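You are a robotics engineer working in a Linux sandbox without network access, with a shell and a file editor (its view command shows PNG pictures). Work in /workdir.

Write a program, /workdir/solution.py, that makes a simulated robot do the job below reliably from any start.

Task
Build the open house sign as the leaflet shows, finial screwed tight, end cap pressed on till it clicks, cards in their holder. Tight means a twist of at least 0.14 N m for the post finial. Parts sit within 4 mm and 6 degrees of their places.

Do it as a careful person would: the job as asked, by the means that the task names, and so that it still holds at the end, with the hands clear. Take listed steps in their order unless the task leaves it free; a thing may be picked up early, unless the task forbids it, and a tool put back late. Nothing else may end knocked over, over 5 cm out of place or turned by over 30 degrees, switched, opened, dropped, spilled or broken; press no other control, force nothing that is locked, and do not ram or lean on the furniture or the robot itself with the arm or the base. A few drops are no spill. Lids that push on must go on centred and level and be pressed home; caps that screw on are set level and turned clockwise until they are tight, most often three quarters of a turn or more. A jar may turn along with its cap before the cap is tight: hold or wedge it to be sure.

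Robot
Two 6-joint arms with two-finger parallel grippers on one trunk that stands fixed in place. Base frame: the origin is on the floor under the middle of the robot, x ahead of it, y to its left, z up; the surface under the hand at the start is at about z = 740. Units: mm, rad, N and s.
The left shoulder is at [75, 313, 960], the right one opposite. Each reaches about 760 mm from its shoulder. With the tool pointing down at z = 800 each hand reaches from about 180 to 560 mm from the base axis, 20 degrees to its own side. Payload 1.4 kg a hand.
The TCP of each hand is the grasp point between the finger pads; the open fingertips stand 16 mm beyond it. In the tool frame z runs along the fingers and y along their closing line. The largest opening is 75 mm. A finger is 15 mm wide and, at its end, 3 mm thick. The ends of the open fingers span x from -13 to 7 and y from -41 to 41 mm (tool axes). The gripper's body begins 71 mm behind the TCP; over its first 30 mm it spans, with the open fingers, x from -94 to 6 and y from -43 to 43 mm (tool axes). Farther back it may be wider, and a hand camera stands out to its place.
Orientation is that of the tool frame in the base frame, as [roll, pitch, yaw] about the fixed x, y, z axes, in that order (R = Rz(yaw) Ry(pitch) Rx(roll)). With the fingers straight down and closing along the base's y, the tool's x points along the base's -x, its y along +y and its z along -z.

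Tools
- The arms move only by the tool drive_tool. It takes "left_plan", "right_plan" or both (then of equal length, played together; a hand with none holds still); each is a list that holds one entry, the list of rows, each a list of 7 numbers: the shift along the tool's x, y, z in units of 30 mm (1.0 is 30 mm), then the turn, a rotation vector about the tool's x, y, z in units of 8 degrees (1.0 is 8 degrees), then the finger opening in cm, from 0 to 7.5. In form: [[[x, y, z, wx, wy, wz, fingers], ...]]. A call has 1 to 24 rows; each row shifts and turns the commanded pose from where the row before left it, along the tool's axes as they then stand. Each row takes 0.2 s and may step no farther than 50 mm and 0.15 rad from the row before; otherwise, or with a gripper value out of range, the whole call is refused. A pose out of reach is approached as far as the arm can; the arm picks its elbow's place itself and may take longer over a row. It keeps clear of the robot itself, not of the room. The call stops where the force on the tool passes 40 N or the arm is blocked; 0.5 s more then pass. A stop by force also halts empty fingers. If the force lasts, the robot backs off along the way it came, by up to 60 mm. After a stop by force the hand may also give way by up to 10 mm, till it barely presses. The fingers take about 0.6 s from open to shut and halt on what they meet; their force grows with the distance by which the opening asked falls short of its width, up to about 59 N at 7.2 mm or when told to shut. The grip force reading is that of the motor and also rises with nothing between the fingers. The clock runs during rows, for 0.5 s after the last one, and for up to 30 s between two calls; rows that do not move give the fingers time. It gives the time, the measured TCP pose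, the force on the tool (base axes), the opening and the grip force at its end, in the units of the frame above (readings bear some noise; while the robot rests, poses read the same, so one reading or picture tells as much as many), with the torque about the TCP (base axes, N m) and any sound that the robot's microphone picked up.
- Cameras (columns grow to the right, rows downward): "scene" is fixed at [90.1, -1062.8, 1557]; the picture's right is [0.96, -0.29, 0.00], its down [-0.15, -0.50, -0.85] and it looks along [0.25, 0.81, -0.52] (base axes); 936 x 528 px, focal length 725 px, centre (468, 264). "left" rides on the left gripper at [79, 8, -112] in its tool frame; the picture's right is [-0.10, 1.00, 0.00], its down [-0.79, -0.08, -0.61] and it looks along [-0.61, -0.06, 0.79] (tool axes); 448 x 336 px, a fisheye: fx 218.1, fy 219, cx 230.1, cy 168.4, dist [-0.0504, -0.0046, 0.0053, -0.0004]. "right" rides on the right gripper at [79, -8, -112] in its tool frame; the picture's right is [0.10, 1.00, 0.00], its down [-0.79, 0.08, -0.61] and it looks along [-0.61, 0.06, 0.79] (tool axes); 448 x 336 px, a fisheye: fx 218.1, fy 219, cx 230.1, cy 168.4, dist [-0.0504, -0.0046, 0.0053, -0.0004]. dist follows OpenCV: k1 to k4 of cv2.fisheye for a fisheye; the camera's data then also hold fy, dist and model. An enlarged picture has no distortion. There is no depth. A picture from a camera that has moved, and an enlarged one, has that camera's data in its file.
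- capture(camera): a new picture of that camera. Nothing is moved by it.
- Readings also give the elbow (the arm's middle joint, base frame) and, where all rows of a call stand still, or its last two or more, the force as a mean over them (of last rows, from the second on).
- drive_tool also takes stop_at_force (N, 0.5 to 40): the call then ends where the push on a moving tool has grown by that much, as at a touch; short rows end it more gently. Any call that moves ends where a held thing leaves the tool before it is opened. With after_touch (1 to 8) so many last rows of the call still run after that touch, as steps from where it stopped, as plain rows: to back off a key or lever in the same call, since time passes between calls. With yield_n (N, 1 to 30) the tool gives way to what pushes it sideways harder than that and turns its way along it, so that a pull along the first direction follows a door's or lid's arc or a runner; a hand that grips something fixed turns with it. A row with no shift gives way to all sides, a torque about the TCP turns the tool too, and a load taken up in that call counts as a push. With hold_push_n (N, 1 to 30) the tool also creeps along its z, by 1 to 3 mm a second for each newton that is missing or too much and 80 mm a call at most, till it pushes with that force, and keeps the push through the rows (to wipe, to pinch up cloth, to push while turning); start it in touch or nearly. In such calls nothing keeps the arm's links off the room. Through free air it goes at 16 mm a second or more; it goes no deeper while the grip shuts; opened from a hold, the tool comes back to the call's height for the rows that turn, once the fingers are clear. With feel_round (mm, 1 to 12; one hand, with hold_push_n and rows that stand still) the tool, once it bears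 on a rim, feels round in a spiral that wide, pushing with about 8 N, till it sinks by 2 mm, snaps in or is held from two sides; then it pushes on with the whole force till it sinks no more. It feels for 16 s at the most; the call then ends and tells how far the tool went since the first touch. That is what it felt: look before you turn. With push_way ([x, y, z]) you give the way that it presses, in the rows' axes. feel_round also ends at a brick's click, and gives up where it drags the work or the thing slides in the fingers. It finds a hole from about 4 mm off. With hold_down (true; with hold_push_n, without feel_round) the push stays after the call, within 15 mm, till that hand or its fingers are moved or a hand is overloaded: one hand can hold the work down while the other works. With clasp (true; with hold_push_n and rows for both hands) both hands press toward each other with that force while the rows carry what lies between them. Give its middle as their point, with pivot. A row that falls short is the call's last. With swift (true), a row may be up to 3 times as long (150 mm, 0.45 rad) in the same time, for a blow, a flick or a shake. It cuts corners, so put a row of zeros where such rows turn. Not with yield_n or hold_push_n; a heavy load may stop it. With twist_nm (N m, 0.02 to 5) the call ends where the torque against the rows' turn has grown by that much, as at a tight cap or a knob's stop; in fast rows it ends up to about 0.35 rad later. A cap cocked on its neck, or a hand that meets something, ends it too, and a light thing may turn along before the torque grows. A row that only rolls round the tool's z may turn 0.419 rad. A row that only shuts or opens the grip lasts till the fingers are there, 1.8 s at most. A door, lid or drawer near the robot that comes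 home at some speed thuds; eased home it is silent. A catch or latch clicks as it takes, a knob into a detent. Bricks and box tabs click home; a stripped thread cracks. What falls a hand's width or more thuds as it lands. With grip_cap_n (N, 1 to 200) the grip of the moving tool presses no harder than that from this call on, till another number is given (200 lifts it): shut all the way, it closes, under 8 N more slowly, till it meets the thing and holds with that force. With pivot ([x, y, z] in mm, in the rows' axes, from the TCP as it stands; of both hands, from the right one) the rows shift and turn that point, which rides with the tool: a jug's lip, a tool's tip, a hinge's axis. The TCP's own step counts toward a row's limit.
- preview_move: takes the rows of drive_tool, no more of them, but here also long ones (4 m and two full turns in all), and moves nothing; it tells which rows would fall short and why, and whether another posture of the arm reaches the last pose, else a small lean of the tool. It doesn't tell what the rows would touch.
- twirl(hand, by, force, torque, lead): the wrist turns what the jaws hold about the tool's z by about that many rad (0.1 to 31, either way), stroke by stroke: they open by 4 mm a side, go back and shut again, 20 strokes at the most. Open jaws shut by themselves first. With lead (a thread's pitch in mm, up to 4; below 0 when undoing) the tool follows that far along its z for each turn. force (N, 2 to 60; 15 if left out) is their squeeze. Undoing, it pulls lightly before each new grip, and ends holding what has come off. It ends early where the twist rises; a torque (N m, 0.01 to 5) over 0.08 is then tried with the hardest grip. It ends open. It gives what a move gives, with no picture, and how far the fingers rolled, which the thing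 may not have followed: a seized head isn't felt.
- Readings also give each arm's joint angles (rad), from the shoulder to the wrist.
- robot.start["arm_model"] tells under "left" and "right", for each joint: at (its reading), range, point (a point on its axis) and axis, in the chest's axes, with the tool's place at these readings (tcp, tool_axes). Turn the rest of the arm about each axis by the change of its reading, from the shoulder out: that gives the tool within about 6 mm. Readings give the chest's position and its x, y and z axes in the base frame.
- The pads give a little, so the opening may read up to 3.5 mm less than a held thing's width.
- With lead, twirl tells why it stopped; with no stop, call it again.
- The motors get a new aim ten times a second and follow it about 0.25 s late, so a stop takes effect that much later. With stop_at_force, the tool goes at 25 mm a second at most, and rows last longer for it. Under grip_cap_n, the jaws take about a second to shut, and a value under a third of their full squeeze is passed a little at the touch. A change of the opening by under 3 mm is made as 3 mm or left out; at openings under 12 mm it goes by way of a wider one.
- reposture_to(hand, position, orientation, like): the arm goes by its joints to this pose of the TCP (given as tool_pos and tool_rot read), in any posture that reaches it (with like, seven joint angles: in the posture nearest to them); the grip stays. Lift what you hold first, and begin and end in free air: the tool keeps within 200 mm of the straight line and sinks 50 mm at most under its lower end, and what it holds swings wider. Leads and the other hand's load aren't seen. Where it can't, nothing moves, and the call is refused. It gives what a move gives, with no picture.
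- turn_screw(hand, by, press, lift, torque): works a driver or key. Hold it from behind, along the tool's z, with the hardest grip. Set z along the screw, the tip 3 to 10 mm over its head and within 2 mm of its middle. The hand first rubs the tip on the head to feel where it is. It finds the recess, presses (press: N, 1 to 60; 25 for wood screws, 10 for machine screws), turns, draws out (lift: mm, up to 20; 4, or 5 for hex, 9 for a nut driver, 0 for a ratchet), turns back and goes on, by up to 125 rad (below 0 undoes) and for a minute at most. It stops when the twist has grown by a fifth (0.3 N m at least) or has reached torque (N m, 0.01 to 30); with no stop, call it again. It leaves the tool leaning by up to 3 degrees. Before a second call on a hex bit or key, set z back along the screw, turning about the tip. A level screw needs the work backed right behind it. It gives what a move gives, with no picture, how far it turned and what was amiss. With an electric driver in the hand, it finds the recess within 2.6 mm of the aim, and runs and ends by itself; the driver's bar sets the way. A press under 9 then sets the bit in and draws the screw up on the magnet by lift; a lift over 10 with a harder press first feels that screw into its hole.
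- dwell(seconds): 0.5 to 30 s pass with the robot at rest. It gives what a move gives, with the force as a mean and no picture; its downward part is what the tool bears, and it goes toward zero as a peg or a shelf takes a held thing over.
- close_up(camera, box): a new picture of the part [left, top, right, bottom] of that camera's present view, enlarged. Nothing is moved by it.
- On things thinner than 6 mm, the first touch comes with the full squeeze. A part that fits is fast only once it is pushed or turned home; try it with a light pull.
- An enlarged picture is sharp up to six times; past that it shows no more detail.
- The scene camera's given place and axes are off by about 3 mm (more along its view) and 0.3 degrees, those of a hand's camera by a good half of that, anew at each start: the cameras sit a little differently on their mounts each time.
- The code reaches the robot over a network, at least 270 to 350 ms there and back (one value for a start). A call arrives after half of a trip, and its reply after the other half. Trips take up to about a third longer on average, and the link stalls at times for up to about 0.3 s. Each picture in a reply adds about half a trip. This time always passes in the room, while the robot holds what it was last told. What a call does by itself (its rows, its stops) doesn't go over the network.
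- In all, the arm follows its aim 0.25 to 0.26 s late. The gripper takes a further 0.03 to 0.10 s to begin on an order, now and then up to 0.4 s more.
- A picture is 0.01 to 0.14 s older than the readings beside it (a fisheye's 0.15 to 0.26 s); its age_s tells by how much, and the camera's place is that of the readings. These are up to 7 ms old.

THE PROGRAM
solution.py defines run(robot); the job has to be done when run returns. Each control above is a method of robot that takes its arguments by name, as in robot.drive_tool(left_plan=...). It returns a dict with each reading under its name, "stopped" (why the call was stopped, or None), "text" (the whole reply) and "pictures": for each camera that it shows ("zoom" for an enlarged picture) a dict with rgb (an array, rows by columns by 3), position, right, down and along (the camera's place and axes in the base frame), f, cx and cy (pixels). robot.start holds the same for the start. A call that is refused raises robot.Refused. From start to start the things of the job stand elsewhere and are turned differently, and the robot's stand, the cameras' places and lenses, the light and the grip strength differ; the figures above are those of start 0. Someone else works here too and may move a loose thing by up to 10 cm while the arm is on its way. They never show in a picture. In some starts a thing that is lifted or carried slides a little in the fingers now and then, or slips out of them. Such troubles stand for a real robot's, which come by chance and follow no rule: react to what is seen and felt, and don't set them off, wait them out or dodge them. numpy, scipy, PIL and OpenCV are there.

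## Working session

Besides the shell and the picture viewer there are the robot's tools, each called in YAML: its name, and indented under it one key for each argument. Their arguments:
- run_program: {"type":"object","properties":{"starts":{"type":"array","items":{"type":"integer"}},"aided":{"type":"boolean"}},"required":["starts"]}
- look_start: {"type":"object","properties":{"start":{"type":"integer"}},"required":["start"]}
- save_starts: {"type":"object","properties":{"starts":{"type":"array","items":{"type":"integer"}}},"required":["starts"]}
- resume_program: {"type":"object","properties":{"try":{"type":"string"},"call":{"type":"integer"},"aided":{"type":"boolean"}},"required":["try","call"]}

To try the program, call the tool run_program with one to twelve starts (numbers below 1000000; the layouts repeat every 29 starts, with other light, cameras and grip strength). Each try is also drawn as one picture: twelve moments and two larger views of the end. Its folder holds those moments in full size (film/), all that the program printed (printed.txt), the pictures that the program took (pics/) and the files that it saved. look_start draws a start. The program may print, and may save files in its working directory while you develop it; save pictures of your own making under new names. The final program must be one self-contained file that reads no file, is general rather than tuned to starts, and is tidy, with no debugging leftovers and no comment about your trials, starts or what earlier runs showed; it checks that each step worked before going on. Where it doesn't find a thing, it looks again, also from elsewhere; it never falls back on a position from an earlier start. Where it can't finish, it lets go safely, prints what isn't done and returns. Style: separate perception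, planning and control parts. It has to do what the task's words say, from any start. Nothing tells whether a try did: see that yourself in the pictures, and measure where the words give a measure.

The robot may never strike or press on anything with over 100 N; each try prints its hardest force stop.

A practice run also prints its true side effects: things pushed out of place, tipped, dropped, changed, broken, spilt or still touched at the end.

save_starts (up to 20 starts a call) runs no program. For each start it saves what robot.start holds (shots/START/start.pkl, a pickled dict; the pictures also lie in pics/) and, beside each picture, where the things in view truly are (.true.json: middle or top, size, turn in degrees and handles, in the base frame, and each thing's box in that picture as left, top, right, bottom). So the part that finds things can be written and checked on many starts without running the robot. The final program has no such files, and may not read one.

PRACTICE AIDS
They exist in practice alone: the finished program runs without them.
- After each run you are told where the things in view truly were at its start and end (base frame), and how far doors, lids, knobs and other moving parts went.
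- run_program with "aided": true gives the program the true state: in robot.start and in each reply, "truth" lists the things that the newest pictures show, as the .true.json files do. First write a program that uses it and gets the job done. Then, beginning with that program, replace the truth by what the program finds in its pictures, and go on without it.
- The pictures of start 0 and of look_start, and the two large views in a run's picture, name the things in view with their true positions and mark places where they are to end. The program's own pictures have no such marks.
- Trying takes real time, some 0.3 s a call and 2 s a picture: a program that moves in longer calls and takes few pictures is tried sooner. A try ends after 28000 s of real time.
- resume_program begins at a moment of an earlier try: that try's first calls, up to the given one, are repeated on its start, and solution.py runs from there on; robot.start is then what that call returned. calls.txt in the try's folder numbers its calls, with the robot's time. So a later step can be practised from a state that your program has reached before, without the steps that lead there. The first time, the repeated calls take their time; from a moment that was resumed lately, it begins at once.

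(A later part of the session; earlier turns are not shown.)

```bash
cd /workdir && du -sh . runs/* | tail -20 && wc -l src/* && cat go.sh mocks.sh final.py
```

```text
3.2G	.
   133 src/00_head.py
   206 src/10_shape.py
   162 src/15_parts.py
   161 src/20_kin.py
   217 src/30_view.py
   246 src/35_belief.py
    80 src/37_find.py
   248 src/38_eyes.py
    78 src/50_space.py
   114 src/52_path.py
   521 src/55_grasp.py
   270 src/60_hands.py
   825 src/70_job.py
  3261 total
#!/bin/bash
# go.sh [checkpoint] [todo...]
cd /workdir; cp=${1:-}; shift
{ [ -n "$cp" ] && [ "$cp" != - ] && echo "CP='/workdir/runs/$cp.pkl'" || echo "CP=None"; [ -n "$1" ] && echo "TODO='$*'.split()" || echo "TODO=STEPS"; } > exp/cfg.py
./mk.sh exp/cfg.py exp/r1.py
#!/bin/bash
# mocks.sh layouts...   (uses a private copy of the build)
cd /workdir; mkdir -p /tmp/mk; { cat src/*.py dev.py; echo "CP=None;TODO=STEPS;ATTEMPTS=${AT:-2}"; cat exp/r1.py; } > /tmp/mk/solution.py
printf '%s\n' "$@" | OMP_NUM_THREADS=1 OPENBLAS_NUM_THREADS=1 SOL=/tmp/mk xargs -P2 -I{} sh -c "python3 exp/mock.py {} $PARTS > /tmp/mk/{}.log 2>&1"
"""Builds the final solution.py from src/, without the development lines."""
import glob,re,ast,sys
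s=''.join(open(f).read().rstrip('\n')+'\n\n\n' for f in sorted(glob.glob('/workdir/src/*.py'))).rstrip('\n')+'\n'
s=''.join(l for l in s.splitlines(True) if not re.search(r'^\s*(trace|trace_fit|checkpoint)\(|: trace\(|DEV\.',l))
ast.parse(s)
assert not re.search(r'trace|checkpoint|truth|DEV',s)
open(sys.argv[1] if len(sys.argv)>1 else '/workdir/solution.py','w').write(s)
print(len(s.splitlines()),'lines; longest',max(map(len,s.splitlines())))
```

```bash
cd /workdir && cat src/60_hands.py src/38_eyes.py
```

```text
# ======================================================================================
# Control: moving the arms
# ======================================================================================

class Trouble(Exception):
    """A step did not go as it should; the text says how."""


class Hands:
    """Drives the soft arms by joint angles, making up for their friction and droop from the readings."""

    FRICTION = np.array([0.8, 3.2, 1.5, 6.5, 6.5, 7.5]) / 1000  # how far each joint trails its aim

    def __init__(self, robot, belief):
        self.robot, self.belief, self.reply = robot, belief, robot.start
        self.drawn = {side: Kinematics(side, robot.start) for side in SIDES}
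        self.aim, self.opening = dict(belief.q), dict.fromkeys(SIDES, WIDEST)
        self.droop = {side: np.zeros(6) for side in SIDES}
        self.clicked = False  # something has been heard to click home, and not to come off since
        self.thudded = False  # something has been heard to fall

    def call(self, control, **arguments):
        try:
            self.reply = control(**arguments)
        except self.robot.Refused as refusal:
            raise Trouble(f"a move was refused: {refusal}") from None
        heard = " ".join(re.findall("heard: .*", self.reply["text"]))
        for sound in re.findall("click|snap|pop", heard):
            self.clicked = sound != "pop"
        self.thudded |= "thud" in heard
        self.belief.read(self.reply)

    def renew_aim(self, side):
        """Commands the present pose outright, so that the aim from which rows count is known."""
        self.aim[side] = self.within_limits(side, self.belief.q[side] + self.droop[side])
        tool = self.drawn[side].tool(self.aim[side])
        self.call(self.robot.reposture_to, hand=side, position=tool[:3, 3].tolist(),
                  orientation=Rotation.from_matrix(tool[:3, :3]).as_euler("xyz").tolist(),
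                  like=list(map(float, self.reply[f"{side}_joint angles"])))

    def within_limits(self, side, q):
        return np.clip(q, self.drawn[side].low + (0.01, 0.01, -0.05, 0.01, 0.01, 0.01), self.drawn[side].high - 0.01)

    def drive(self, aims, pace=1.0, **options):
        """Leads each named hand through its joint aims, in rows of at most pace times the longest allowed.

        A move with a twist stop may end early; the reason is then given back.
        """
        tracks = {side: np.vstack([self.aim[side], self.within_limits(side, np.array(q))]) for side, q in aims.items()}
        knots = np.arange(len(next(iter(tracks.values()))), dtype=float)

        def rows_at(side, times):
            tools = self.drawn[side].tool(np.stack([np.interp(times, knots, q) for q in tracks[side].T], 1))
            steps = inv(tools[:-1]) @ tools[1:]
            return np.c_[steps[:, :3, 3] / 30, rotvec(steps[:, :3, :3]) / (8 * DEG),
                         np.full(len(steps), self.opening[side] / 10)]

        fine = np.linspace(0, knots[-1], 8 * len(knots) - 7)
        sizes = np.max([np.maximum(norm(rows[:, :3]) / 1.45, norm(rows[:, 3:6]) / 0.95)
                        for rows in (rows_at(side, fine) for side in tracks)], 0)
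        counts = np.maximum(np.ceil(8 * sizes.reshape(-1, 8).max(1) / pace), 1)
        times = np.concatenate([[0], *(k + np.arange(1, count + 1) / count for k, count in enumerate(counts))])
        for first in range(0, len(times) - 1, 24):
            plans = {f"{side}_plan": [rows_at(side, times[first:first + 25]).tolist()] for side in tracks}
            self.call(self.robot.drive_tool, **plans, **options)
            if why := self.reply["stopped"]:
                for side in tracks:
                    self.renew_aim(side)
                if "twist_nm" in options and "passed its limit" not in why:
                    return why
                raise Trouble(f"a move was stopped: {why}")
        self.aim.update({side: track[-1] for side, track in tracks.items()})
        return ""

    def joints_for(self, side, tools):
        q, room = self.belief.arms[side].solve(tools @ inv(self.belief.local[side]))
        if np.min(room) < -0.12:
            raise Trouble(f"the {side} hand can't reach that far")
        return q

    def lead(self, side, step):
        """How far the aim must lie beyond the joints while they make a step."""
        return self.droop[side] + np.clip(step, -self.FRICTION, self.FRICTION)

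    def go(self, side, waypoints, pace=1.0, learning=0.4):
        """Goes through joint waypoints in free air, and learns the droop from where it arrives."""
        aims = waypoints + self.lead(side, np.diff([self.belief.q[side], *waypoints], axis=0))
        self.drive({side: [*aims, aims[-1]]}, pace)
        if self.lags(side) and norm(self.reply[f"{side}_contact_force"]) < 12:
            self.renew_aim(side)
            self.drive({side: [aims[-1]] * 2}, 0.3)
        self.check_free(side)
        self.droop[side] = np.clip(self.droop[side] + learning * (waypoints[-1] - self.belief.q[side]), -0.03, 0.03)

    def lags(self, side):
        """Whether a hand trails its aim farther than it does in free air, where an outstretched arm sags and trails most."""
        droop = np.clip(self.aim[side] - self.belief.q[side], np.minimum(self.droop[side], 0), np.maximum(self.droop[side], 0))
        wanted, tool = self.drawn[side].tool([self.aim[side] - droop, self.belief.q[side]])
        lag, stretch = difference(wanted, tool), norm((tool[:3, 3] - self.drawn[side].origin)[:2])
        lag[2] -= np.clip(lag[2], 0, 6)
        if norm(lag[:3]) > 7 or norm(lag[3:]) > 3 * DEG: trace("LAG", lag / (1, 1, 1, DEG, DEG, DEG), self.belief.q[side], self.reply[f"{side}_contact_force"])
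        return norm(lag[:3]) > np.interp(stretch, (480, 600), (11, 19)) or norm(lag[3:]) > 4 * DEG

    def check_free(self, side):
        """Gives way at once if something has held the hand back."""
        if self.lags(side):
            self.relax(side)
            raise Trouble(f"the {side} hand met something")

    def relax(self, *sides):
        self.drive({side: np.linspace(self.aim[side], self.belief.q[side] + self.droop[side], 4)[1:] for side in sides})

    def reach(self, side, tool, step=12.0):
        """Goes straight to a true tool pose."""
        start = self.belief[side]
        count = int(norm(difference(tool, start) * (1, 1, 1, 150, 150, 150)) / step) + 1
        self.go(side, self.joints_for(side, np.array([between(start, tool, k / count) for k in range(1, count + 1)])))

    def bends(self, side, point):
        """How far the aims must lie beyond the joints for each newton (along x, y and z) pressed with at a point."""
        return (self.belief.arms[side].jacobian(self.belief.q[side], point)[:3] / Kinematics.STIFFNESS).T

    def grip(self, side, opening, force=200):
        self.opening[side] = float(np.clip(opening, 0, WIDEST))
        self.drive({side: [self.aim[side]] * 3}, grip_cap_n=force)
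        return self.belief.gap[side]


class Glide:
    """Leads a hand, or the part in it, along a straight way, on which pose_at gives its pose for each depth.

    While the joints keep turning the same way their lag stays the same, so that one of its points,
    the nose, can be steered finely by small shifts of the aim.
    """

    CATCH = 2.5  # a leading corner is set about this deep into the mouth

    def __init__(self, hands, side, name, pose_at, nose=(0, 0, 0)):
        self.hands, self.belief, self.side, self.name, self.pose_at = hands, hands.belief, side, name, pose_at
        self.nose, self.askew, self.bias, self.steps = np.array(nose, float), pose(), np.zeros(6), 0
        self.part, self.asked = PARTS.get(name), self.depth
        self.entry = None  # the hand's pose on the part, from before the part was caught in its seat

    @property
    def way(self):
        return (self.pose_at(1) - self.pose_at(0))[:3, 3]

    @property
    def point(self):
        return apply(self.belief[self.name], self.nose)

    def miss(self, depth):
        return self.point - apply(self.pose_at(depth) @ self.askew, self.nose)

    @property
    def depth(self):
        return self.miss(0) @ self.way

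    @property
    def aside(self):
        return norm(self.miss(self.depth))

    @property
    def hold(self):
        """The hand's pose on the part. What the seat bends is not followed, for the bending would then grow and grow."""
        hold, along = self.belief.relative(self.side, self.name)[0], self.way @ self.pose_at(0)[:3, :3]
        return hold if self.entry is None else shifted(self.entry, along * (along @ (hold - self.entry)[:3, 3]))

    def joints(self, depth, askew):
        wanted = self.pose_at(depth) @ askew
        wanted = shifted(turned(wanted, self.bias[3:], apply(wanted, self.nose)), self.bias[:3])
        return self.hands.joints_for(self.side, wanted @ self.hold)

    def aims(self, depths):
        ahead = np.where(np.diff([self.asked, *depths]) < 0, -10, 10)
        here, there = (np.array([self.joints(depth, self.askew) for depth in each]) for each in (depths, depths + ahead))
        self.asked = depths[-1]
        return here + self.hands.lead(self.side, there - here)

    def stations(self, depth, step):
        return np.linspace(self.asked, depth, int(abs(depth - self.asked) / step) + 3)[1:]

    def steer_to(self, depth):
        """Goes on through free air, and learns from where the nose arrives."""
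        self.hands.drive({self.side: self.aims(self.stations(depth, 8))})
        self.hands.check_free(self.side)
        turn = difference(self.belief[self.name], self.pose_at(depth) @ self.askew)[3:]
        trace("steer", depth, self.miss(depth), turn / DEG)
        self.steps += 1
        self.bias -= max(0.7 - 0.1 * self.steps, 0.4) * np.r_[self.miss(depth), turn * (norm(turn) > 0.8 * DEG)]
        if norm(self.bias[:3]) > 14:
            self.relax()
            raise Trouble(f"something holds the {self.side} hand off its way")

    def home_in(self, depth, within, tries=4):
        for _ in range(tries):
            self.steer_to(depth)
            if self.aside < within:
                break

    def sideways(self, out, mm, newtons, twist=0.0):
        """A change of the aims that makes a nose slide over a face, by a distance and against a drag, and turn on it."""
        jacobian = self.belief.arms[self.side].jacobian(self.belief.q[self.side], self.point)
        give, sink = self.compliance @ out, self.compliance @ self.way
        shift = mm * out + newtons * (give - sink * (give @ self.way) / (sink @ self.way))
        damping = np.diag([300, 300, 300, 0, 0, 0])  # keeps a nearly straight elbow from flapping
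        return jacobian.T @ np.linalg.solve(jacobian @ jacobian.T + damping, np.r_[shift, twist * self.way])

    def push(self, newtons):
        return self.hands.bends(self.side, self.point) @ self.way * newtons

    @property
    def compliance(self):
        return self.belief.arms[self.side].compliance(self.belief.q[self.side], self.point)

    def press_to(self, depth, force=0.0, wiggle=0.0):
        """Goes on in touch and ends pushing with a force; a wiggle circles and twists about the way meanwhile."""
        aims = self.aims(np.r_[np.linspace(self.asked, depth, 15)[1:] if wiggle else self.stations(depth, 3), depth])
        count, out = len(aims), unit(np.cross(self.way, (1, 2, 3)))
        aims += np.minimum(np.arange(1, count + 1) / 3, 1)[:, None] * self.push(force)
        twist = 0 if self.part is None or self.part.round else 0.5 / norm(self.part.corner)
        for k in range(1, count - 1) if wiggle else ():
            size = wiggle * min(k / (count - 6), 1)
            aims[k] += self.sideways(rot(self.way * k * 1.2) @ out, size, 0.3 * size, twist * np.sin(0.75 * (count - 1 - k)))
        self.hands.drive({self.side: aims})
        trace("press", depth, force, wiggle, "->", self.depth, self.miss(self.depth), difference(self.belief[self.name], self.pose_at(depth))[3:] / DEG, self.hands.reply[f"{self.side}_contact_force"])
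        return self.depth

    def corners(self):
        """The corners of the nose, first those in which a shove also bears it down."""
        bearing, reach = np.linalg.solve(self.compliance, self.way) @ self.pose_at(0)[:3, :3], np.array(self.part.corner)
        return sorted(np.unique(corners(-reach, reach), axis=0), key=lambda corner: -self.inset(corner) @ bearing)

    def inset(self, corner):
        return np.sign(-corner if self.part.hollow else corner) * self.part.inset

    def leaning(self, corner):
        """The part's own motion by which a corner of its nose leads and points into the mouth."""
        slopes = np.clip(self.CATCH / np.maximum(2 * np.abs(corner) - self.part.inset, 1), 3.5 * DEG, 14 * DEG)
        tilt = np.cross(np.sign(corner) * slopes, self.way @ self.pose_at(0)[:3, :3])
        return shifted(turned(pose(), tilt, self.nose + corner), -self.inset(corner))

    def line_up(self, depth, askew):
        self.asked, self.askew = depth, askew
        self.hands.go(self.side, [self.joints(depth, askew)], pace=0.3, learning=0)

    def edge_in(self, corner, depth):
        """Sets the leading corner in, slides it into the mouth's corner, rights the part there and goes on to a depth."""
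        home, push = shifted(self.askew, self.inset(corner)), self.push(1)
        half = turned(pose(), rotvec(home[:3, :3]) / 2, self.nose + corner)
        shove = self.sideways(self.pose_at(0)[:3, :3] @ np.sign(self.inset(corner)), 2.3, 0.6)
        stages = ((1.5, self.askew, 0, 0, 3), (2.5, self.askew, 0, 0.7, 2), (2.5, home, 1, 0.9, 7), (5, half, 1, 1.5, 4),
                  (6, pose(), 0.5, 1.5, 4), (depth, pose(), 0, 2, 3))
        aims, last = [self.hands.aim[self.side]], self.joints(self.asked, self.askew)
        for self.asked, self.askew, aside, ahead, rows in stages:
            q = self.joints(self.asked, self.askew) + aside * shove
            aims += list(np.linspace(aims[-1], q + self.hands.lead(self.side, 3 * (q - last)) + ahead * push, rows + 1)[1:])
            last = q
        self.hands.drive({self.side: aims[1:]})
        trace("edge", corner, "->", self.depth, self.miss(self.depth))

    def back_to(self, depth):
        self.relax()
        self.hands.drive({self.side: self.aims(self.stations(depth, 4))})

    def relax(self):
        self.asked = self.depth
        self.hands.relax(self.side)


# ======================================================================================
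# Perception: taking pictures and following parts in them
# ======================================================================================

class Eyes:
    WELL_SEEN, RECOGNISED, SEEN = 0.55, 0.46, 0.36  # merits of a sighting

    def __init__(self, robot, belief):
        self.robot, self.belief = robot, belief
        self.lenses = {camera: Picture(robot.start["pictures"][camera]) for camera in (*SIDES, "scene")}
        self.tones = {camera: [lens.table_tone] for camera, lens in self.lenses.items()}

    def view_of(self, camera, picture):
        back = inv(self.belief[f"{camera} camera"])
        robot = [(shape, back @ frame) for side in SIDES for shape, frame in self.belief.bodies(side, side != camera)]
        return View(picture, f"{camera} camera", robot)

    def overview(self, camera):
        """A whole picture that shows much of the table, from which the camera's colour cast is learnt."""
        picture = Picture(self.robot.capture(camera=camera)["pictures"][camera])
        self.tones[camera].append(picture.table_tone)
        return self.view_of(camera, picture)

    def whole(self, camera):
        data = self.robot.capture(camera=camera)["pictures"][camera]
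        return self.view_of(camera, Picture(data, np.median(self.tones[camera], 0)))

    def close(self, camera, centre, radius):
        """A list with an enlarged view of a ball in the room; it is empty if the camera looks elsewhere."""
        lens, seen = self.lenses[camera], apply(inv(self.belief[f"{camera} camera"]), centre)
        if seen[2] < 20 or not lens.shows(lens.project(seen)):
            return []
        widest = (lens.size if lens.bulge is None else lens.size[[1, 1]]) / 2 - 0.01
        half = widest * np.clip(radius / norm(seen) * lens.focal[1] / widest[1], 1 / 6, 0.7)
        middle = np.clip(lens.project(seen), half + 0.005, lens.size - half - 0.005)
        data = self.robot.close_up(camera=camera, box=np.r_[middle - half, middle + half].tolist())["pictures"]["zoom"]
        return [self.view_of(camera, Picture(data, np.median(self.tones[camera], 0)))]

    def in_sight(self, camera, spots, *left_out):
        """The share of spots that nothing hides from a camera."""
        view = self.view_of(camera, self.lenses[camera])
        seen = apply(inv(self.belief[view.camera]), spots)
        free = cast(view.things(self.belief, self.belief.poses(), *left_out), unit(seen))[0] > norm(seen)
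        return np.mean(free & view.picture.shows(view.picture.project(seen)) & (seen[:, 2] > 0))

    def best_fit(self, views, names, doubts, belief=None):
        """Fits parts to views, allowing the first of them ever more of a move."""
        best = None
        for doubt in doubts:
            trial = (belief or self.belief).corrected()
            trial.loosen(names[0], doubt)
            sighting = fit(trial, views, names)
            if best is None or sighting.merit > best.merit + 0.04 + 6 / max(sighting.expected, 1):
                best = sighting
            if best.merit > self.WELL_SEEN or not best.merit:
                break
        trace_fit(self.belief, best, views, names)
        return best

    def recalibrated(self, sighting, views, names):
        """A sighting, or a better one in which the flaws of an arm whose camera disagrees are found anew."""
        for side in SIDES:
            if sighting.found < 0.62 and sighting.expected > 150 and any(view.camera == f"{side} camera" for view in views):
                trial = sighting.belief.corrected()
                trial.doubt_arm(side, 0.6)
                other = fit(trial, views, names)
                gain = 0.04 if alike(other.belief[side], sighting.belief[side], 10, 6) else 0.15
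                likely = alike(other.belief[side], sighting.belief[side], 22, 7)
                if likely and other.expected > 150 and other.found > max(sighting.found + gain, 0.38 + gain):
                    trace("RECAL", side, sighting.expected, sighting.found, other.found, difference(other.belief[side], sighting.belief[side]) / (1, 1, 1, DEG, DEG, DEG))
                    sighting = other
        return sighting

    def follow(self, views, names, doubts):
        """Corrects the belief by a sighting of parts. False if they aren't where they were, None if they are hidden."""
        best = self.best_fit(views, names, doubts)
        if best.merit > self.SEEN:
            self.belief.adopt(best.belief)
        return bool(best.merit > self.SEEN) if best.merit else None

    def consider(self, views, name, at):
        """Moves a part to another pose on its parent, if views show it better there."""
        trial = self.belief.corrected()
        trial.local[name] = at
        if fit(trial, views, [name]).merit > fit(self.belief, views, [name]).merit:
            self.belief.adopt(trial)

    def shows_faintly(self, views, name, doubt):
        """Whether a part whose edges are dim from glare or shade has stayed; the belief is then corrected."""
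        sighting = self.best_fit(views, [name], [doubt])
        if stayed := sighting.found > 0.2 and paint_share(sighting.belief, views, name) > 0.5 and sighting.weakest > 0.08:
            self.belief.adopt(sighting.belief)
        return bool(stayed)

    def near_pinch(self, name, at, views, slips):
        """The best sighting of a held part near a pose in the hand; slips are (mm, degrees) between the pads."""
        trial, back = self.belief.corrected(), adjoint(inv(at))
        trial.local[name] = at
        doubts = [spread((mm, min(mm / 3, 1), mm), np.minimum(degrees * np.array([0.3, 1, 0.3]), (3, 90, 3))) for mm, degrees in slips]
        return self.best_fit(views, [name], [back @ doubt @ back.T for doubt in doubts], trial)

    def search_hand(self, name, views):
        """The best sighting of a held part that may have slid and turned far between the pads."""
        trial, side, body, guesses = self.belief.corrected(), self.belief.parent[name], Space([(PARTS[name].shape, pose())]), []
        pads = corners((-8, -0.4 * trial.gap[side], -12), (4, 0.4 * trial.gap[side], 12))
        for x, z, degrees in itertools.product(range(-28, 29, 14), range(-28, 29, 14), range(-90, 91, 15)):
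            at = trial.local[name] = shifted(turned(self.belief.local[name], degrees * DEG * Y, (0, 0, 0)), np.array([x, 0, z]))
            if body.clearance(inv(at)[None], pads)[0] < 4 and body.of_hand(inv(at)[None], trial.gap[side] + 6)[0] > -6:
                guesses.append((paint_share(trial, views, name) - np.hypot(x, z) / 200 - abs(degrees) / 400, at))
        best = Sighting(trial)
        for _, at in sorted(guesses, key=lambda guess: -guess[0])[:24]:
            best = max(best, self.near_pinch(name, at, views, [(6, 7)]), key=lambda each: each.merit)
            if best.merit > self.RECOGNISED:
                break
        return best

    def close_ups(self, name, at, count=2):
        """Enlarged views of a part at a pose, from the cameras that see it best."""
        shape, skin = PARTS[name].shape, apply(at, part_skin(name))
        middle = apply(at, shape.middle)
        merits = {camera: self.in_sight(camera, skin, name) - norm(self.belief[f"{camera} camera"][:3, 3] - middle) / 5000
                  for camera in self.lenses}
        return [view for camera in sorted(merits, key=merits.get)[-count:] if merits[camera] > 0.1
                for view in self.close(camera, middle, shape.radius + 25)]

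    def try_guess(self, name, guess, views, raised):
        """The best sighting of a part near a guessed pose, which may be the wrong way round."""
        def sighting_near(at, angle):
            trial, at = self.belief.corrected(), turned(at, angle * Z, apply(at, part.shape.middle))
            trial.put(name, at, on_table(at, 3 + part.shape.radius / 25, min(400 / part.shape.radius, 12), tilt, part.shape.middle))
            for other in contents:
                trial.put(other, RACK_SLOTS[other], spread((1, 0.5, 0.2), (2, 0.2, 0.5)), name)
            return fit(trial, views, [name, *contents])

        part, on_axis = PARTS[name], abs(guess[2, 2]) > 0.99
        contents = [other for other in RACK_SLOTS if name == "rack" and other not in self.belief.slots]
        views = views if name == "leaflet" else self.close_ups(name, guess)
        count = 1 if on_axis and (part.symmetry > 1 or part.footing) else 8 if part.round else 2
        tilt = 14 if raised else 2 if part.footing or (part.round and not on_axis) else 0.02 if name == "base" else 0.2
        best = max((sighting_near(guess, 2 * np.pi * k / count) for k in range(count)), key=lambda each: each.merit)
        if count == 2 and 0.25 < best.merit < 0.68:
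            best = max(best, sighting_near(best.belief[name], np.pi), key=lambda each: each.merit)
        if name in MARKS and best.merit > self.SEEN:
            best = self.right_way_round(name, best.belief, views)
        if part.host and best.merit:
            best.painted = paint_share(best.belief, views, name)
        trace_fit(best.belief, best, views, [name])
        return best

    def try_slot(self, name):
        """The best sighting of a part in its slot of the rack. It may stick cocked, or the rack be the other way round."""
        slot, best, views = RACK_SLOTS[name], Sighting(self.belief), {}
        for turn, degrees in ((0, 0), (0, -7), (0, 7), (0, -14), (0, 14), (np.pi, 0)):
            trial, rack = self.belief.corrected(), self.belief["rack"] @ pose(axes=rot(turn * Z))
            if turn:
                trial.put("rack", rack, on_table(rack, 2, 1))
            if turn not in views:
                views[turn] = self.close_ups(name, rack @ slot)
            at = turned(slot, degrees * DEG * Y, apply(slot, np.sign(degrees) * PARTS[name].shape.high[0] * X))
            trial.put(name, at, spread((1.5, 0.5, 2), (3, 3, 0.7)) if degrees else spread((1, 0.5, 0.5), (2, 0.5, 0.5)), "rack")
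            sighting = fit(fit(trial, views[turn], ["rack", name]).belief, views[turn], [name])
            sighting.painted = paint_share(sighting.belief, views[turn], name)
            trace_fit(trial, sighting, views[turn], [name])
            if sighting.merit > best.merit + 0.04:
                best = sighting
            if best.merit > self.WELL_SEEN:
                break
        return best

    def right_way_round(self, name, belief, views):
        """The best sighting among poses with the same outline.

        A part that is new hasn't been turned over, and one that hasn't fallen is likely to have the same side up.
        """
        options, at = [], belief[name]
        for twin in twins_of(name):
            up = (at @ twin)[2, :3]
            if name in self.belief.slots or up @ at[2, :3] > 0.9:
                trial = belief.corrected()
                trial.put(name, at @ twin, on_table(at @ twin, 1.5, 0.7, 1, PARTS[name].shape.middle))
                sighting = fit(trial, views, [name])
                bonus = 0.25 * mark_evidence(sighting.belief, views, name) + 0.03 * alike(twin, pose(), 1, 1)
                if name in self.belief.local:
                    bonus += 0.07 * (up @ self.belief[name][2, :3] > 0.9) + 0.05 * alike(at @ twin, self.belief[name], 150, 60)
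                options.append((sighting.found + bonus, sighting))
        trace("twins", name, [f"{100 * each.found:.0f}{100 * (score - each.found):+.0f}" for score, each in options])
        return max(options, key=lambda option: option[0])[1]

    def is_misread(self, name, views):
        """Whether a part's marks show it to be another way round than believed; the belief is then put right."""
        belief = self.belief
        if not MARKS.get(name) or name in belief.parent.values():
            return False
        if max(mark_evidence(belief, views, name, twin) for twin in twins_of(name)) < mark_evidence(belief, views, name) + 0.5:
            return False
        other = self.right_way_round(name, belief, views)
        if is_same_place(name, other.belief[name], belief[name], 15, 20) or other.found < fit(belief, views, [name]).found - 0.05:
            return False
        other.belief.hang(name, belief.parent[name] if belief.parent[name] in SIDES else None)
        belief.adopt(other.belief)
        return True

    def guesses(self, name, scan, raised):
        """The poses at which a scan suggests that a part be tried."""
        belief, part = self.belief, PARTS[name]
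        rests = part.rests if name in belief.slots else part.rests[:1]
        rated = sorted((guess for rest in rests for guess in scan.guesses(name, rest, raised, 4)), key=lambda guess: -guess[0])
        guesses = [at for merit, at in rated[:6] if merit > max(0.12, 0.6 * rated[0][0])]
        if raised:
            supports = Space([(PARTS[other].shape, belief[other]) for other in ("base", "rack") if other in belief.local])
            guesses = [at for at in guesses if supports.clearance(at[None], part_skin(name))[0] < 3]
            return guesses + (list(belief[part.host] @ cocked_poses(name)) if belief.hangs_on(part.host, "base") else [])
        return guesses

    def find(self, name, overviews, missed=False, surely=False):
        """Looks for a part where it last was, then wherever whole pictures suggest. True if it is found.

        One that is missed may also lie on the base or the rack, lean against them, or be cocked in its seat.
        """
        belief, part = self.belief, PARTS[name]
        least, best = self.WELL_SEEN if surely else self.RECOGNISED if part.host else self.SEEN, Sighting(belief)
        if name in belief.local:
            best = self.best_fit(overviews + self.close_ups(name, belief[name]), [name], [on_table(belief[name], 1, 1)])
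        if name in RACK_SLOTS and "rack" in belief.local and best.merit <= self.WELL_SEEN:
            best = max(best, self.try_slot(name), key=lambda each: each.merit)
        for raised in (0, 14) if missed and part.host and name in belief.slots else (0,):
            if best.merit > (self.WELL_SEEN if missed else least):
                break
            scan = Scan(belief, overviews, {other: at for other, at in belief.poses().items() if not belief.hangs_on(other, name)})
            for count, guess in enumerate(self.guesses(name, scan, raised), 1):
                best = max(best, self.try_guess(name, guess, overviews, raised), key=lambda each: each.merit)
                if best.merit > self.WELL_SEEN and (name not in belief.slots or count >= len(part.rests)):
                    break
            trace("FIND", name, raised, best.merit, name in best.belief.local and off_truth(name, best.belief[name]))
        if best.merit > least:
            belief.adopt(best.belief)
            for other in RACK_SLOTS:
                if belief.hangs_on(other, "rack"):
                    belief.hang(other, None)
        return best.merit > least


def on_table(frame, mm, degrees, tilt=0.0, pivot=(0, 0, 0)):
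    """The doubt of a pose that may slide on the table and turn about one of its points."""
    lever = adjoint(pose(pivot))
    return lever @ in_own_axes(frame, spread((mm, mm, tilt / 3), (tilt, tilt, degrees))) @ lever.T
```

```bash
cd /workdir && sed -n 1,420p src/70_job.py
```

```text
# ======================================================================================
# The job
# ======================================================================================

SOUGHT = ("base", "rack", "leaflet", "panel", "rider", "holder", "arm", "post", "cards", "finial", "cap", "peg")
ATTEMPTS, MOVES = 7, 8  # for one step, and for one attempt
SHIFTING = ("arm", "panel", "rider")  # the parts that a shake of the sign may move in their seats
NEIGHBOURS = (("post", "peg", "finial"), ("holder", "cards"), ("arm", "panel", "cap", "rider"))  # those seen at one look
THREAD, PITCH, MOST_TURNS = 6.0, 1.0, 16  # the finial's thread: its length, its pitch, and the turns allowed for it
TWIST = 0.2  # N m: well over the 0.14 asked for, and well under what turns the base


class Worker:
    """Fetches parts and brings them to their seats."""

    def __init__(self, robot):
        self.belief = RobotBelief(robot.start)
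        self.eyes, self.hands = Eyes(robot, self.belief), Hands(robot, self.belief)
        self.reseats, self.tight, self.upset, self.last_goal = dict.fromkeys(STEPS, 0), False, False, None
        self.base_home = None  # where the base belongs, while it is slid aside
        self.trail = {side: [] for side in SIDES}  # joint angles by which a hand gets back into free air

    # ---- how far the sign has got

    @property
    def built(self):
        return [name for name in ("base", *STEPS) if self.belief.hangs_on(name, "base")]

    def off_seat(self, name):
        """How far a part is short of its seat, how far beside its way in, and how far turned."""
        part = PARTS[name]
        at = inv(self.belief[part.host]) @ self.belief[name]
        shift = apply(at, part.shape.middle) - apply(part.seat, part.shape.middle)
        turn = swing(at[:3, 2], part.seat[:3, 2]) if part.round else rotvec((inv(part.seat) @ at @ part.turns)[:, :3, :3])
        return -shift @ part.way, norm(np.cross(shift, part.way)), np.min(norm(turn))

    def is_engaged(self, name):
        """Whether a part stands free and well on its way in."""
        if not {name, PARTS[name].host} <= {*self.belief.local} or self.belief.parent[name] in SIDES:
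            return False
        short, aside, turn = self.off_seat(name)
        return abs(short) < min(0.7 * PARTS[name].travel, 45) and aside < 8 and turn < 12 * DEG

    def sits(self, name):
        """Whether a part is in its seat; at first it has to be well within the 4 mm allowed."""
        if not self.is_engaged(name):
            return False
        if name in ("cap", "finial"):
            return name == "finial" or self.hands.clicked
        short, aside, _ = self.off_seat(name)
        if name != "panel":  # all others have a stop
            short = max(short, 0)
        return np.hypot(short, 0.7 * aside) < min(2.5 + 0.3 * self.reseats[name], 3.4)

    def is_done(self, name):
        return name in self.built and self.sits(name) and (name != "finial" or self.tight)

    # ---- getting about

    def obstacles(self, side):
        load = self.belief.load(side)
        return surroundings(self.belief.poses(), load and load[0]) + self.belief.bodies(OTHER[side])

    def go_if_free(self, side, goal):
        """Takes an arm to a posture. False, with nothing moved, if no free way is found."""
        belief, space = self.belief, Space(self.obstacles(side))
        arm, gap, load = belief.arms[side], max(belief.gap[side], self.hands.opening[side]), belief.load(side)
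        if Space(belief.bodies(OTHER[side])).of_arm(arm, goal[None], gap, load)[0] < 0:
            return False
        if path := find_path(arm, space, gap, load, belief.q[side], goal):
            self.trail[side] = np.vstack([joint_line(*leg, 40) for leg in zip([belief.q[side], *path], path)])
            self.hands.go(side, path, pace=0.8 if load else 1.0)
            self.trail[side] = path[-1:]
        return bool(path)

    def park(self, side):
        return np.abs(self.belief.q[side] - PARKED[side]).max() < 0.1 or self.go_if_free(side, PARKED[side])

    def retreat(self, side):
        trail, self.trail[side] = self.trail[side], []
        if len(trail):
            for q in trail[norm(trail - self.belief.q[side]).argmin()::-1][:3]:
                self.hands.reach(side, self.belief.arms[side].tool(q), step=6)

    def travel(self, side, goal):
        """Takes an arm to a posture; empty hands that bar the way are parked first."""
        self.last_goal = side, goal
        for idle in ((), (OTHER[side],), (side, OTHER[side])):
            for each in idle:
                if not self.belief.load(each):
                    self.park(each)
            if self.go_if_free(side, goal):
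                return
        raise Trouble(f"the {side} arm finds no free way")

    def make_room(self, side, tools):
        """Parks the other arm if it is near poses that this hand is to take."""
        q = self.belief.arms[side].solve(np.array(tools))[0]
        if Space(self.belief.bodies(OTHER[side])).of_arm(self.belief.arms[side], q, WIDEST).min() < AMPLE:
            self.travel(OTHER[side], PARKED[OTHER[side]])

    # ---- looking

    def allow_play(self, kept=0.6):
        for name in self.built[1:]:
            self.belief.fade(name, kept, PLAY[name])
        if "arm" in self.built:  # the post has been seen to be home, and can only rock in its socket
            seat, rock = PARTS["post"].seat, np.array([1, 1, 1.5, 2 * DEG, 2 * DEG, 2 * DEG])
            self.belief.local["post"] = seat @ screw(np.clip(unscrew(inv(seat) @ self.belief.local["post"]), -rock, rock))

    def check_sign(self, views, strict=True):
        """Corrects the belief by what views show of the sign. True if they show it."""
        self.allow_play(0.95)
        base = self.belief["base"]
        sighting = self.eyes.best_fit(views, self.built, [on_table(base, mm, mm / 3) for mm in (0.2, 5, 15)])
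        sighting = self.eyes.recalibrated(sighting, views, self.built)
        if sighting.merit > Eyes.SEEN:
            self.belief.adopt(sighting.belief)
        elif strict and sighting.expected > 120 and sighting.found < 0.25:
            raise Trouble("the sign isn't where it was")
        return sighting.merit > Eyes.SEEN

    def survey(self, wanted, rounds=1):
        """Looks the table over from one pair of lookouts after another, till the wanted parts are found."""
        unsure, missed = [name for name in SOUGHT if self.belief.parent.get(name) is None], {*wanted} & {*self.belief.slots}
        for k in range(6):
            waiting = [(side, LOOKOUTS[side][order[k % 3]]) for side, order in zip(SIDES, ((0, 1, 2), (1, 0, 2)))
                       if not self.belief.load(side)]
            for side, lookout in waiting * 2:
                self.hands.opening[side] = WIDEST
                if np.abs(self.belief.q[side] - lookout).max() > 0.1 and not self.go_if_free(side, lookout):
                    self.park(side)
            views = [self.eyes.overview(camera) for camera in ("scene", *SIDES)]
            known = "base" in self.belief.local
            if "base" in unsure and (known and self.check_sign(views, strict=False)
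                                     or self.eyes.find("base", views if known or k > 1 else views[:1], surely=k < 3)):
                unsure.remove("base")
            if "base" not in unsure:
                for view in views[1:]:
                    self.check_sign([view], strict=False)
                if "bench" not in self.belief.local:
                    self.belief.put("bench", self.belief["base"], spread(0, 0))
                for name in set(self.belief.poses()) - {*unsure, *self.built, "bench", "leaflet"}:
                    self.eyes.follow(views, [name], [spread(0, 0)])
                unsure = [name for name in unsure if not self.eyes.find(name, views, name in wanted, surely=name in missed and k < 2)]
            trace("UNSURE", k, unsure)
            if k >= rounds - 1 and not {"base", *wanted} & {*unsure}:
                break
        return unsure

    def check_lying(self, name, camera):
        """Corrects the pose of a loose part; if it is hidden from all cameras, it is taken to have stayed."""
        shape, at = PARTS[name].shape, self.belief[name]
        views = [self.eyes.whole(camera)] + self.eyes.close(camera, apply(at, shape.middle), min(shape.radius, 60) + 15)
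        self.check_sign(views)
        doubts = [on_table(at, mm, degrees, tilt, shape.middle) for mm, degrees, tilt in ((0.5, 0.5, 0), (6, 8, 1), (13, 15, 1))]
        if (seen := self.eyes.follow(views, [name], doubts)) is None:
            seen = self.eyes.follow(self.eyes.close_ups(name, at), [name], doubts)
        if seen is False and not self.eyes.shows_faintly(views, name, doubts[0]):
            raise Trouble(f"the {name} isn't where it should lie")
        self.check_marks(name, views)

    def check_marks(self, name, views):
        if self.eyes.is_misread(name, views):
            raise Trouble(f"the {name} is another way round than it seemed")

    def has_lost(self, name, side):
        return self.belief.gap[side] < min(width for _, _, width, _ in PARTS[name].pinches) - 3.6

    def check_held(self, name, side, views, may_slide=False):
        """Corrects the pose of a part in a hand, and makes sure that it is still about as it was taken."""
        if self.has_lost(name, side):
            raise Trouble(f"the {name} has slipped out of the hand")
        held, names = self.belief.local[name], [name, *self.built]
        sighting = self.eyes.near_pinch(name, held, views, [(0.5, 1), (3, 5), (8, 15)])
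        if sighting.merit < Eyes.SEEN and sighting.found < Eyes.RECOGNISED and sighting.expected > 40:
            slid = self.eyes.search_hand(name, views)
            trace("SEARCHED", name, sighting.merit, slid.merit, unscrew(slid.belief.local[name] @ inv(held)) / (1, 1, 1, DEG, DEG, DEG))
            if slid.merit > max(sighting.merit + 0.1, Eyes.SEEN) and slid.found * slid.expected > sighting.found * sighting.expected:
                sighting = slid
        if seen := sighting.merit > (0.25 if is_same_place(name, sighting.belief.local[name], held, 6, 10) else 0.3):
            self.belief.adopt(sighting.belief)
        if 0 < sighting.merit < Eyes.RECOGNISED:
            together = fit(self.belief, views, names)
            if (better := self.eyes.recalibrated(together, views, names)) is not together:
                self.belief.adopt(better.belief)
            elif not seen and sighting.expected > 80:
                raise Trouble(f"the {name} isn't seen in the hand as it was taken")
        if not may_slide and not is_same_place(name, self.belief.local[name], held, 15, 20):
            raise Trouble(f"the {name} has slid in the hand")
        self.check_marks(name, views)

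    def look_at_held(self, name, side, may_slide=True):
        shape = PARTS[name].shape
        middle = apply(self.belief[name], shape.middle)
        views = [self.eyes.whole(side), *self.eyes.close(side, self.belief[side][:3, 3], shape.radius + 20)]
        for camera in ("scene", OTHER[side]):
            if self.eyes.in_sight(camera, apply(self.belief[name], part_skin(name)), name) > 0.3:
                views += self.eyes.close(camera, middle, shape.radius + 20)
        self.check_sign(views)
        self.check_held(name, side, views, may_slide)

    # ---- taking

    def close_on(self, name, side, grasp):
        width = grasp.widths[0]
        gap = self.hands.grip(side, 0, 200 if name != "cards" else 25 if width < 20 else 10)
        trace("gap", gap, width)
        if not width - 4 < gap < width + 2.5:
            raise Trouble(f"the fingers shut to {gap:.0f} mm on the {name}")
        held = self.belief.relative(name, side)[0]
        pinch = apply(held, grasp.tools[0][:3, 3])
        held = shifted(turned(held, swing(held[:3, :3] @ grasp.tools[0][:3, 1], Y), pinch), -pinch[1] * Y)
        back = adjoint(inv(held))
        self.belief.put(name, held, back @ spread(1.5, (1.5, 2, 1.5)) @ back.T, side)

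    def come_up(self, name, move, look):
        """Brings the open fingers round a part; look checks where the part is."""
        side = move.side
        self.belief.reframe(name, move.part)
        on_part = inv(self.belief[name]) @ move.part @ move.grasp.tools[0]

        def tool_at(depth):
            return self.belief[name] @ on_part @ pose(depth * Z)

        roomy = Space(self.obstacles(side)).of_hand(tool_at(-APPROACH)[None], 50)[0] > 8
        self.hands.opening[side] = max(move.gap, 50 * roomy)
        self.travel(side, self.hands.joints_for(side, tool_at(-APPROACH)))
        look()
        self.hands.opening[side] = move.gap
        if Space(surroundings(self.belief.poses(), name)).of_hand(tool_at(0)[None], move.gap)[0] < -4:
            raise Trouble(f"the {name} has moved to where the hand has no room")
        glide = Glide(self.hands, side, side, tool_at)
        glide.home_in(10 - APPROACH, 2.5, tries=2)
        glide.steer_to(-16)
        glide.steer_to(-6)
        look()
        glide.home_in(0, 1.0, tries=3)

    def take(self, name, move):
        side, tool = move.side, move.part @ move.grasp.tools[0]
        self.make_room(side, [tool, tool @ pose(-APPROACH * Z)])
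        self.come_up(name, move, functools.partial(self.check_lying, name, side))
        self.close_on(name, side, move.grasp)
        lifts = LIFT * np.outer((1, 2, 3), Z)
        free = Space(self.obstacles(side)).clearance(shifted(self.belief[name], lifts), part_skin(name)) > 0
        self.hands.reach(side, shifted(self.belief[side], lifts[free.argmax()]), step=6)
        self.trail[side] = []
        self.look_at_held(name, side)
        trace("held", unscrew(self.belief.local[name] @ move.grasp.tools[0]) / (1, 1, 1, DEG, DEG, DEG))

    def come_up_to_sign(self, name, move):
        def look():
            self.check_sign([self.eyes.whole(move.side), *self.eyes.close(move.side, self.belief[move.side][:3, 3], 80)])

        if not np.isfinite(move.cost):
            raise Trouble(f"the {name} can't be held")
        self.come_up(name, move, look)

    def hold_post(self, move):
        self.come_up_to_sign("post", move)
        self.hands.grip(move.side, 0)

    def let_go(self, side):
        self.hands.grip(side, max(self.belief.gap[side] + OPEN_TO_LEAVE + 2, 16))
        self.hands.reach(side, self.belief[side] @ pose(-APPROACH * Z), step=8)
        self.trail[side] = []

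    def hand_over(self, name, side, move):
        def look():
            middle, radius = apply(self.belief[name], PARTS[name].shape.middle), PARTS[name].shape.radius + 10
            self.check_held(name, side, [view for camera in SIDES for view in self.eyes.close(camera, middle, radius)]
                            + [self.eyes.whole(move.side)])

        tool = move.part @ inv(self.belief.local[name])
        self.make_room(side, [tool])
        self.travel(side, self.hands.joints_for(side, tool))
        self.come_up(name, replace(move, part=self.belief[name]), look)
        self.close_on(name, move.side, move.grasp)
        self.let_go(side)
        self.look_at_held(name, move.side)

    def set_down(self, name, side, move):
        def tool_at(depth):
            return shifted(move.part, -depth * Z) @ inv(self.belief.local[name])

        self.make_room(side, [tool_at(-LIFT), tool_at(0)])
        self.travel(side, self.hands.joints_for(side, tool_at(-LIFT)))
        self.look_at_held(name, side, may_slide=False)
        glide = Glide(self.hands, side, side, tool_at)
        for depth in (-16, -9, -4):
            glide.steer_to(depth)
        glide.press_to(1, 1.5)
        glide.relax()
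        lying = shifted(move.part, (self.belief[name] - move.part)[:3, 3] * (1, 1, 0))
        self.belief.put(name, lying, on_table(lying, 2, 3, 0.5))
        self.let_go(side)
        self.check_lying(name, side)

    def lay_down(self, side):
        name = self.belief.load(side)[0]
        move = self.routes(name).any_set_down(side, self.grasp_in(side))
        if not np.isfinite(move.cost):
            raise Trouble(f"the {name} can't be laid down")
        self.set_down(name, side, move)

    def shove(self, name, move):
        side, way = move.side, unit(move.step)
        start = shifted(move.tool, -RUN_UP * way)
        self.make_room(side, [start])
        self.travel(side, self.hands.joints_for(side, shifted(start, APPROACH * Z)))
        on_part = inv(self.belief[name]) @ start
        self.check_lying(name, side)
        self.hands.grip(side, 0)
        Glide(self.hands, side, side, lambda depth: shifted(self.belief[name] @ on_part, -depth * Z)).home_in(0, 2, tries=2)
        self.hands.reach(side, shifted(self.belief[name] @ on_part, RUN_UP * way + move.step), step=4)
        self.hands.reach(side, shifted(self.belief[side], APPROACH * Z - RUN_UP * way))
        self.belief.put(name, move.part, on_table(move.part, 6, 12, 0.5))
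        self.survey([name])

    def slide_base(self, goal):
        """Draws the base to a goal by its post; each pull adds what is seen to be left undone by the arm's bending."""
        belief, hands = self.belief, self.hands
        move = plan_slide(belief.arms, belief.poses(), goal, self.built)
        if not np.isfinite(move.cost) or in_way_of_base(belief.poses(), goal, self.built):
            raise Trouble("the base can't be slid")
        side = move.side
        self.park(OTHER[side])
        self.hold_post(move)
        asked, hold = belief["base"], belief.relative(side, "base")[0]
        for count in range(10):
            asked, before, hand = nudged(asked, (0.8 if count else 1) * difference(goal, belief["base"])), asked, belief[side]
            track = np.array([between(before, asked, k / 8) for k in range(1, 9)])
            hands.drive({side: hands.joints_for(side, track @ hold) + hands.droop[side]}, pace=0.12)
            belief.local["base"] = nudged(belief["base"], difference(belief[side] @ inv(hold), hand @ inv(hold)) * (1, 1, 0, 0, 0, 0.7))
            belief.loosen("base", on_table(belief["base"], 4, 3))
            self.allow_play()
            self.check_sign(self.eyes.close("scene", belief["base"][:3, 3], 150))
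            trace("slide", difference(goal, belief["base"])[[0, 1, 5]] / (1, 1, DEG), difference(goal, belief[side] @ inv(hold)) / (1, 1, 1, DEG, DEG, DEG), hands.reply[f"{side}_contact_force"], hands.reply[f"{side}_torque"], belief.gap[side], off_truth("base", belief["base"]))
            if alike(goal, belief["base"], 4 + count / 2, 1 + count / 4):
                break
        hands.relax(side)
        self.let_go(side)
        belief.loosen("base", on_table(belief["base"], 2, 1))
        self.survey([])

    def sidestep(self, name, move):
        if self.base_home is None:
            self.base_home = self.belief["base"]
        self.slide_base(move.part)

    def slide_back(self, name):
        self.slide_base(self.base_home)
        if not alike(self.base_home, self.belief[name], 15, 6):
            raise Trouble("the base isn't back in its place")
        self.base_home = None
        self.review()

    # ---- placing

    def watch(self, side, spots, tools, way):
        """Brings the other hand's camera to see spots from across this hand's line of sight."""
        belief, other, arm = self.belief, OTHER[side], self.belief.arms[side]
        if belief.load(other):
            return
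        sweep = [body for q in arm.solve(np.array(tools))[0] for body in arm.bodies(q, belief.gap[side] + OPEN_TO_LEAVE)]
        own = unit(belief[f"{side} camera"][:3, 3] - spots.mean(0))
        blind = unit(own - way * (own @ way))
        options = viewpoints(belief, other, spots, self.obstacles(other), self.obstacles(other) + sweep,
                             lambda ways: -1.5 * (ways @ blind) ** 2 - (ways @ own) ** 2 + 2 * np.minimum(ways[:, 2], 0.55))
        self.hands.opening[other] = WIDEST
        any(self.go_if_free(other, q) for q in options[:4])

    def views_of(self, spot, side, radius=60):
        views = [view for camera in (side, OTHER[side]) for view in (self.eyes.whole(camera), *self.eyes.close(camera, spot, radius))]
        if self.eyes.in_sight("scene", spot + 25 * circle(8)) > 0.4:
            views += self.eyes.close("scene", spot, radius + 20)
        return views

    def look_at_joint(self, name, glide, pressing=False):
        self.belief.loosen(glide.side, pressing * spread(1.5, 0.6))
        views = self.views_of(glide.point, glide.side)
        self.check_sign(views)
        self.check_held(name, glide.side, views)
        trace("seen", glide.depth, glide.miss(glide.depth), difference(self.belief[name], glide.pose_at(0) @ glide.askew)[3:] / DEG)

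    def look_under_load(self, name, glide):
        """How deep a part is seen to be, and how far beside its way, while the arm bends under a push."""
        unbent = self.belief.local[glide.side]
        self.allow_play()
        self.look_at_joint(name, glide, pressing=True)
        self.allow_play()
        seen = glide.depth, glide.aside
        self.belief.local[glide.side] = unbent
        self.belief.loosen(glide.side, spread(0.5, 0.15))
        return seen

    def free_corners(self, name, glide):
        """The corners of a part's nose with which there is room to lead."""
        if PARTS[name].corner is None:
            return []
        belief, side, options = self.belief, glide.side, glide.corners()
        tools = np.array([glide.leaning(corner) for corner in options]) @ inv(belief.local[name])
        costs = sweep_costs(belief.arms[side], Space(self.obstacles(side)), belief.gap[side],
                            [(glide.pose_at(depth) @ tools, 0) for depth in (-STANDOFF, 3)], slack=2.0)
        return list(itertools.compress(options, np.isfinite(costs)))

    def enter(self, name, glide, mouth):
        """Gets a part's nose into the mouth that lies at the given depth, and gives the hold that it had just before."""
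        part, leads = PARTS[name], [] if mouth else self.free_corners(name, glide)
        enough, leads = mouth + part.bite, [*leads[:2], None, *leads[2:]]
        for attempt, corner in zip(range(8), itertools.cycle(leads)):
            if not mouth:
                glide.line_up(-STANDOFF, pose() if corner is None else glide.leaning(corner))
            glide.steer_to(mouth - 11)
            glide.steer_to(mouth - 8)
            self.look_at_joint(name, glide)
            hold = glide.hold
            glide.steer_to(mouth - 5)
            glide.home_in(mouth - 2.5, 0.6 if corner is None else 1.2)
```

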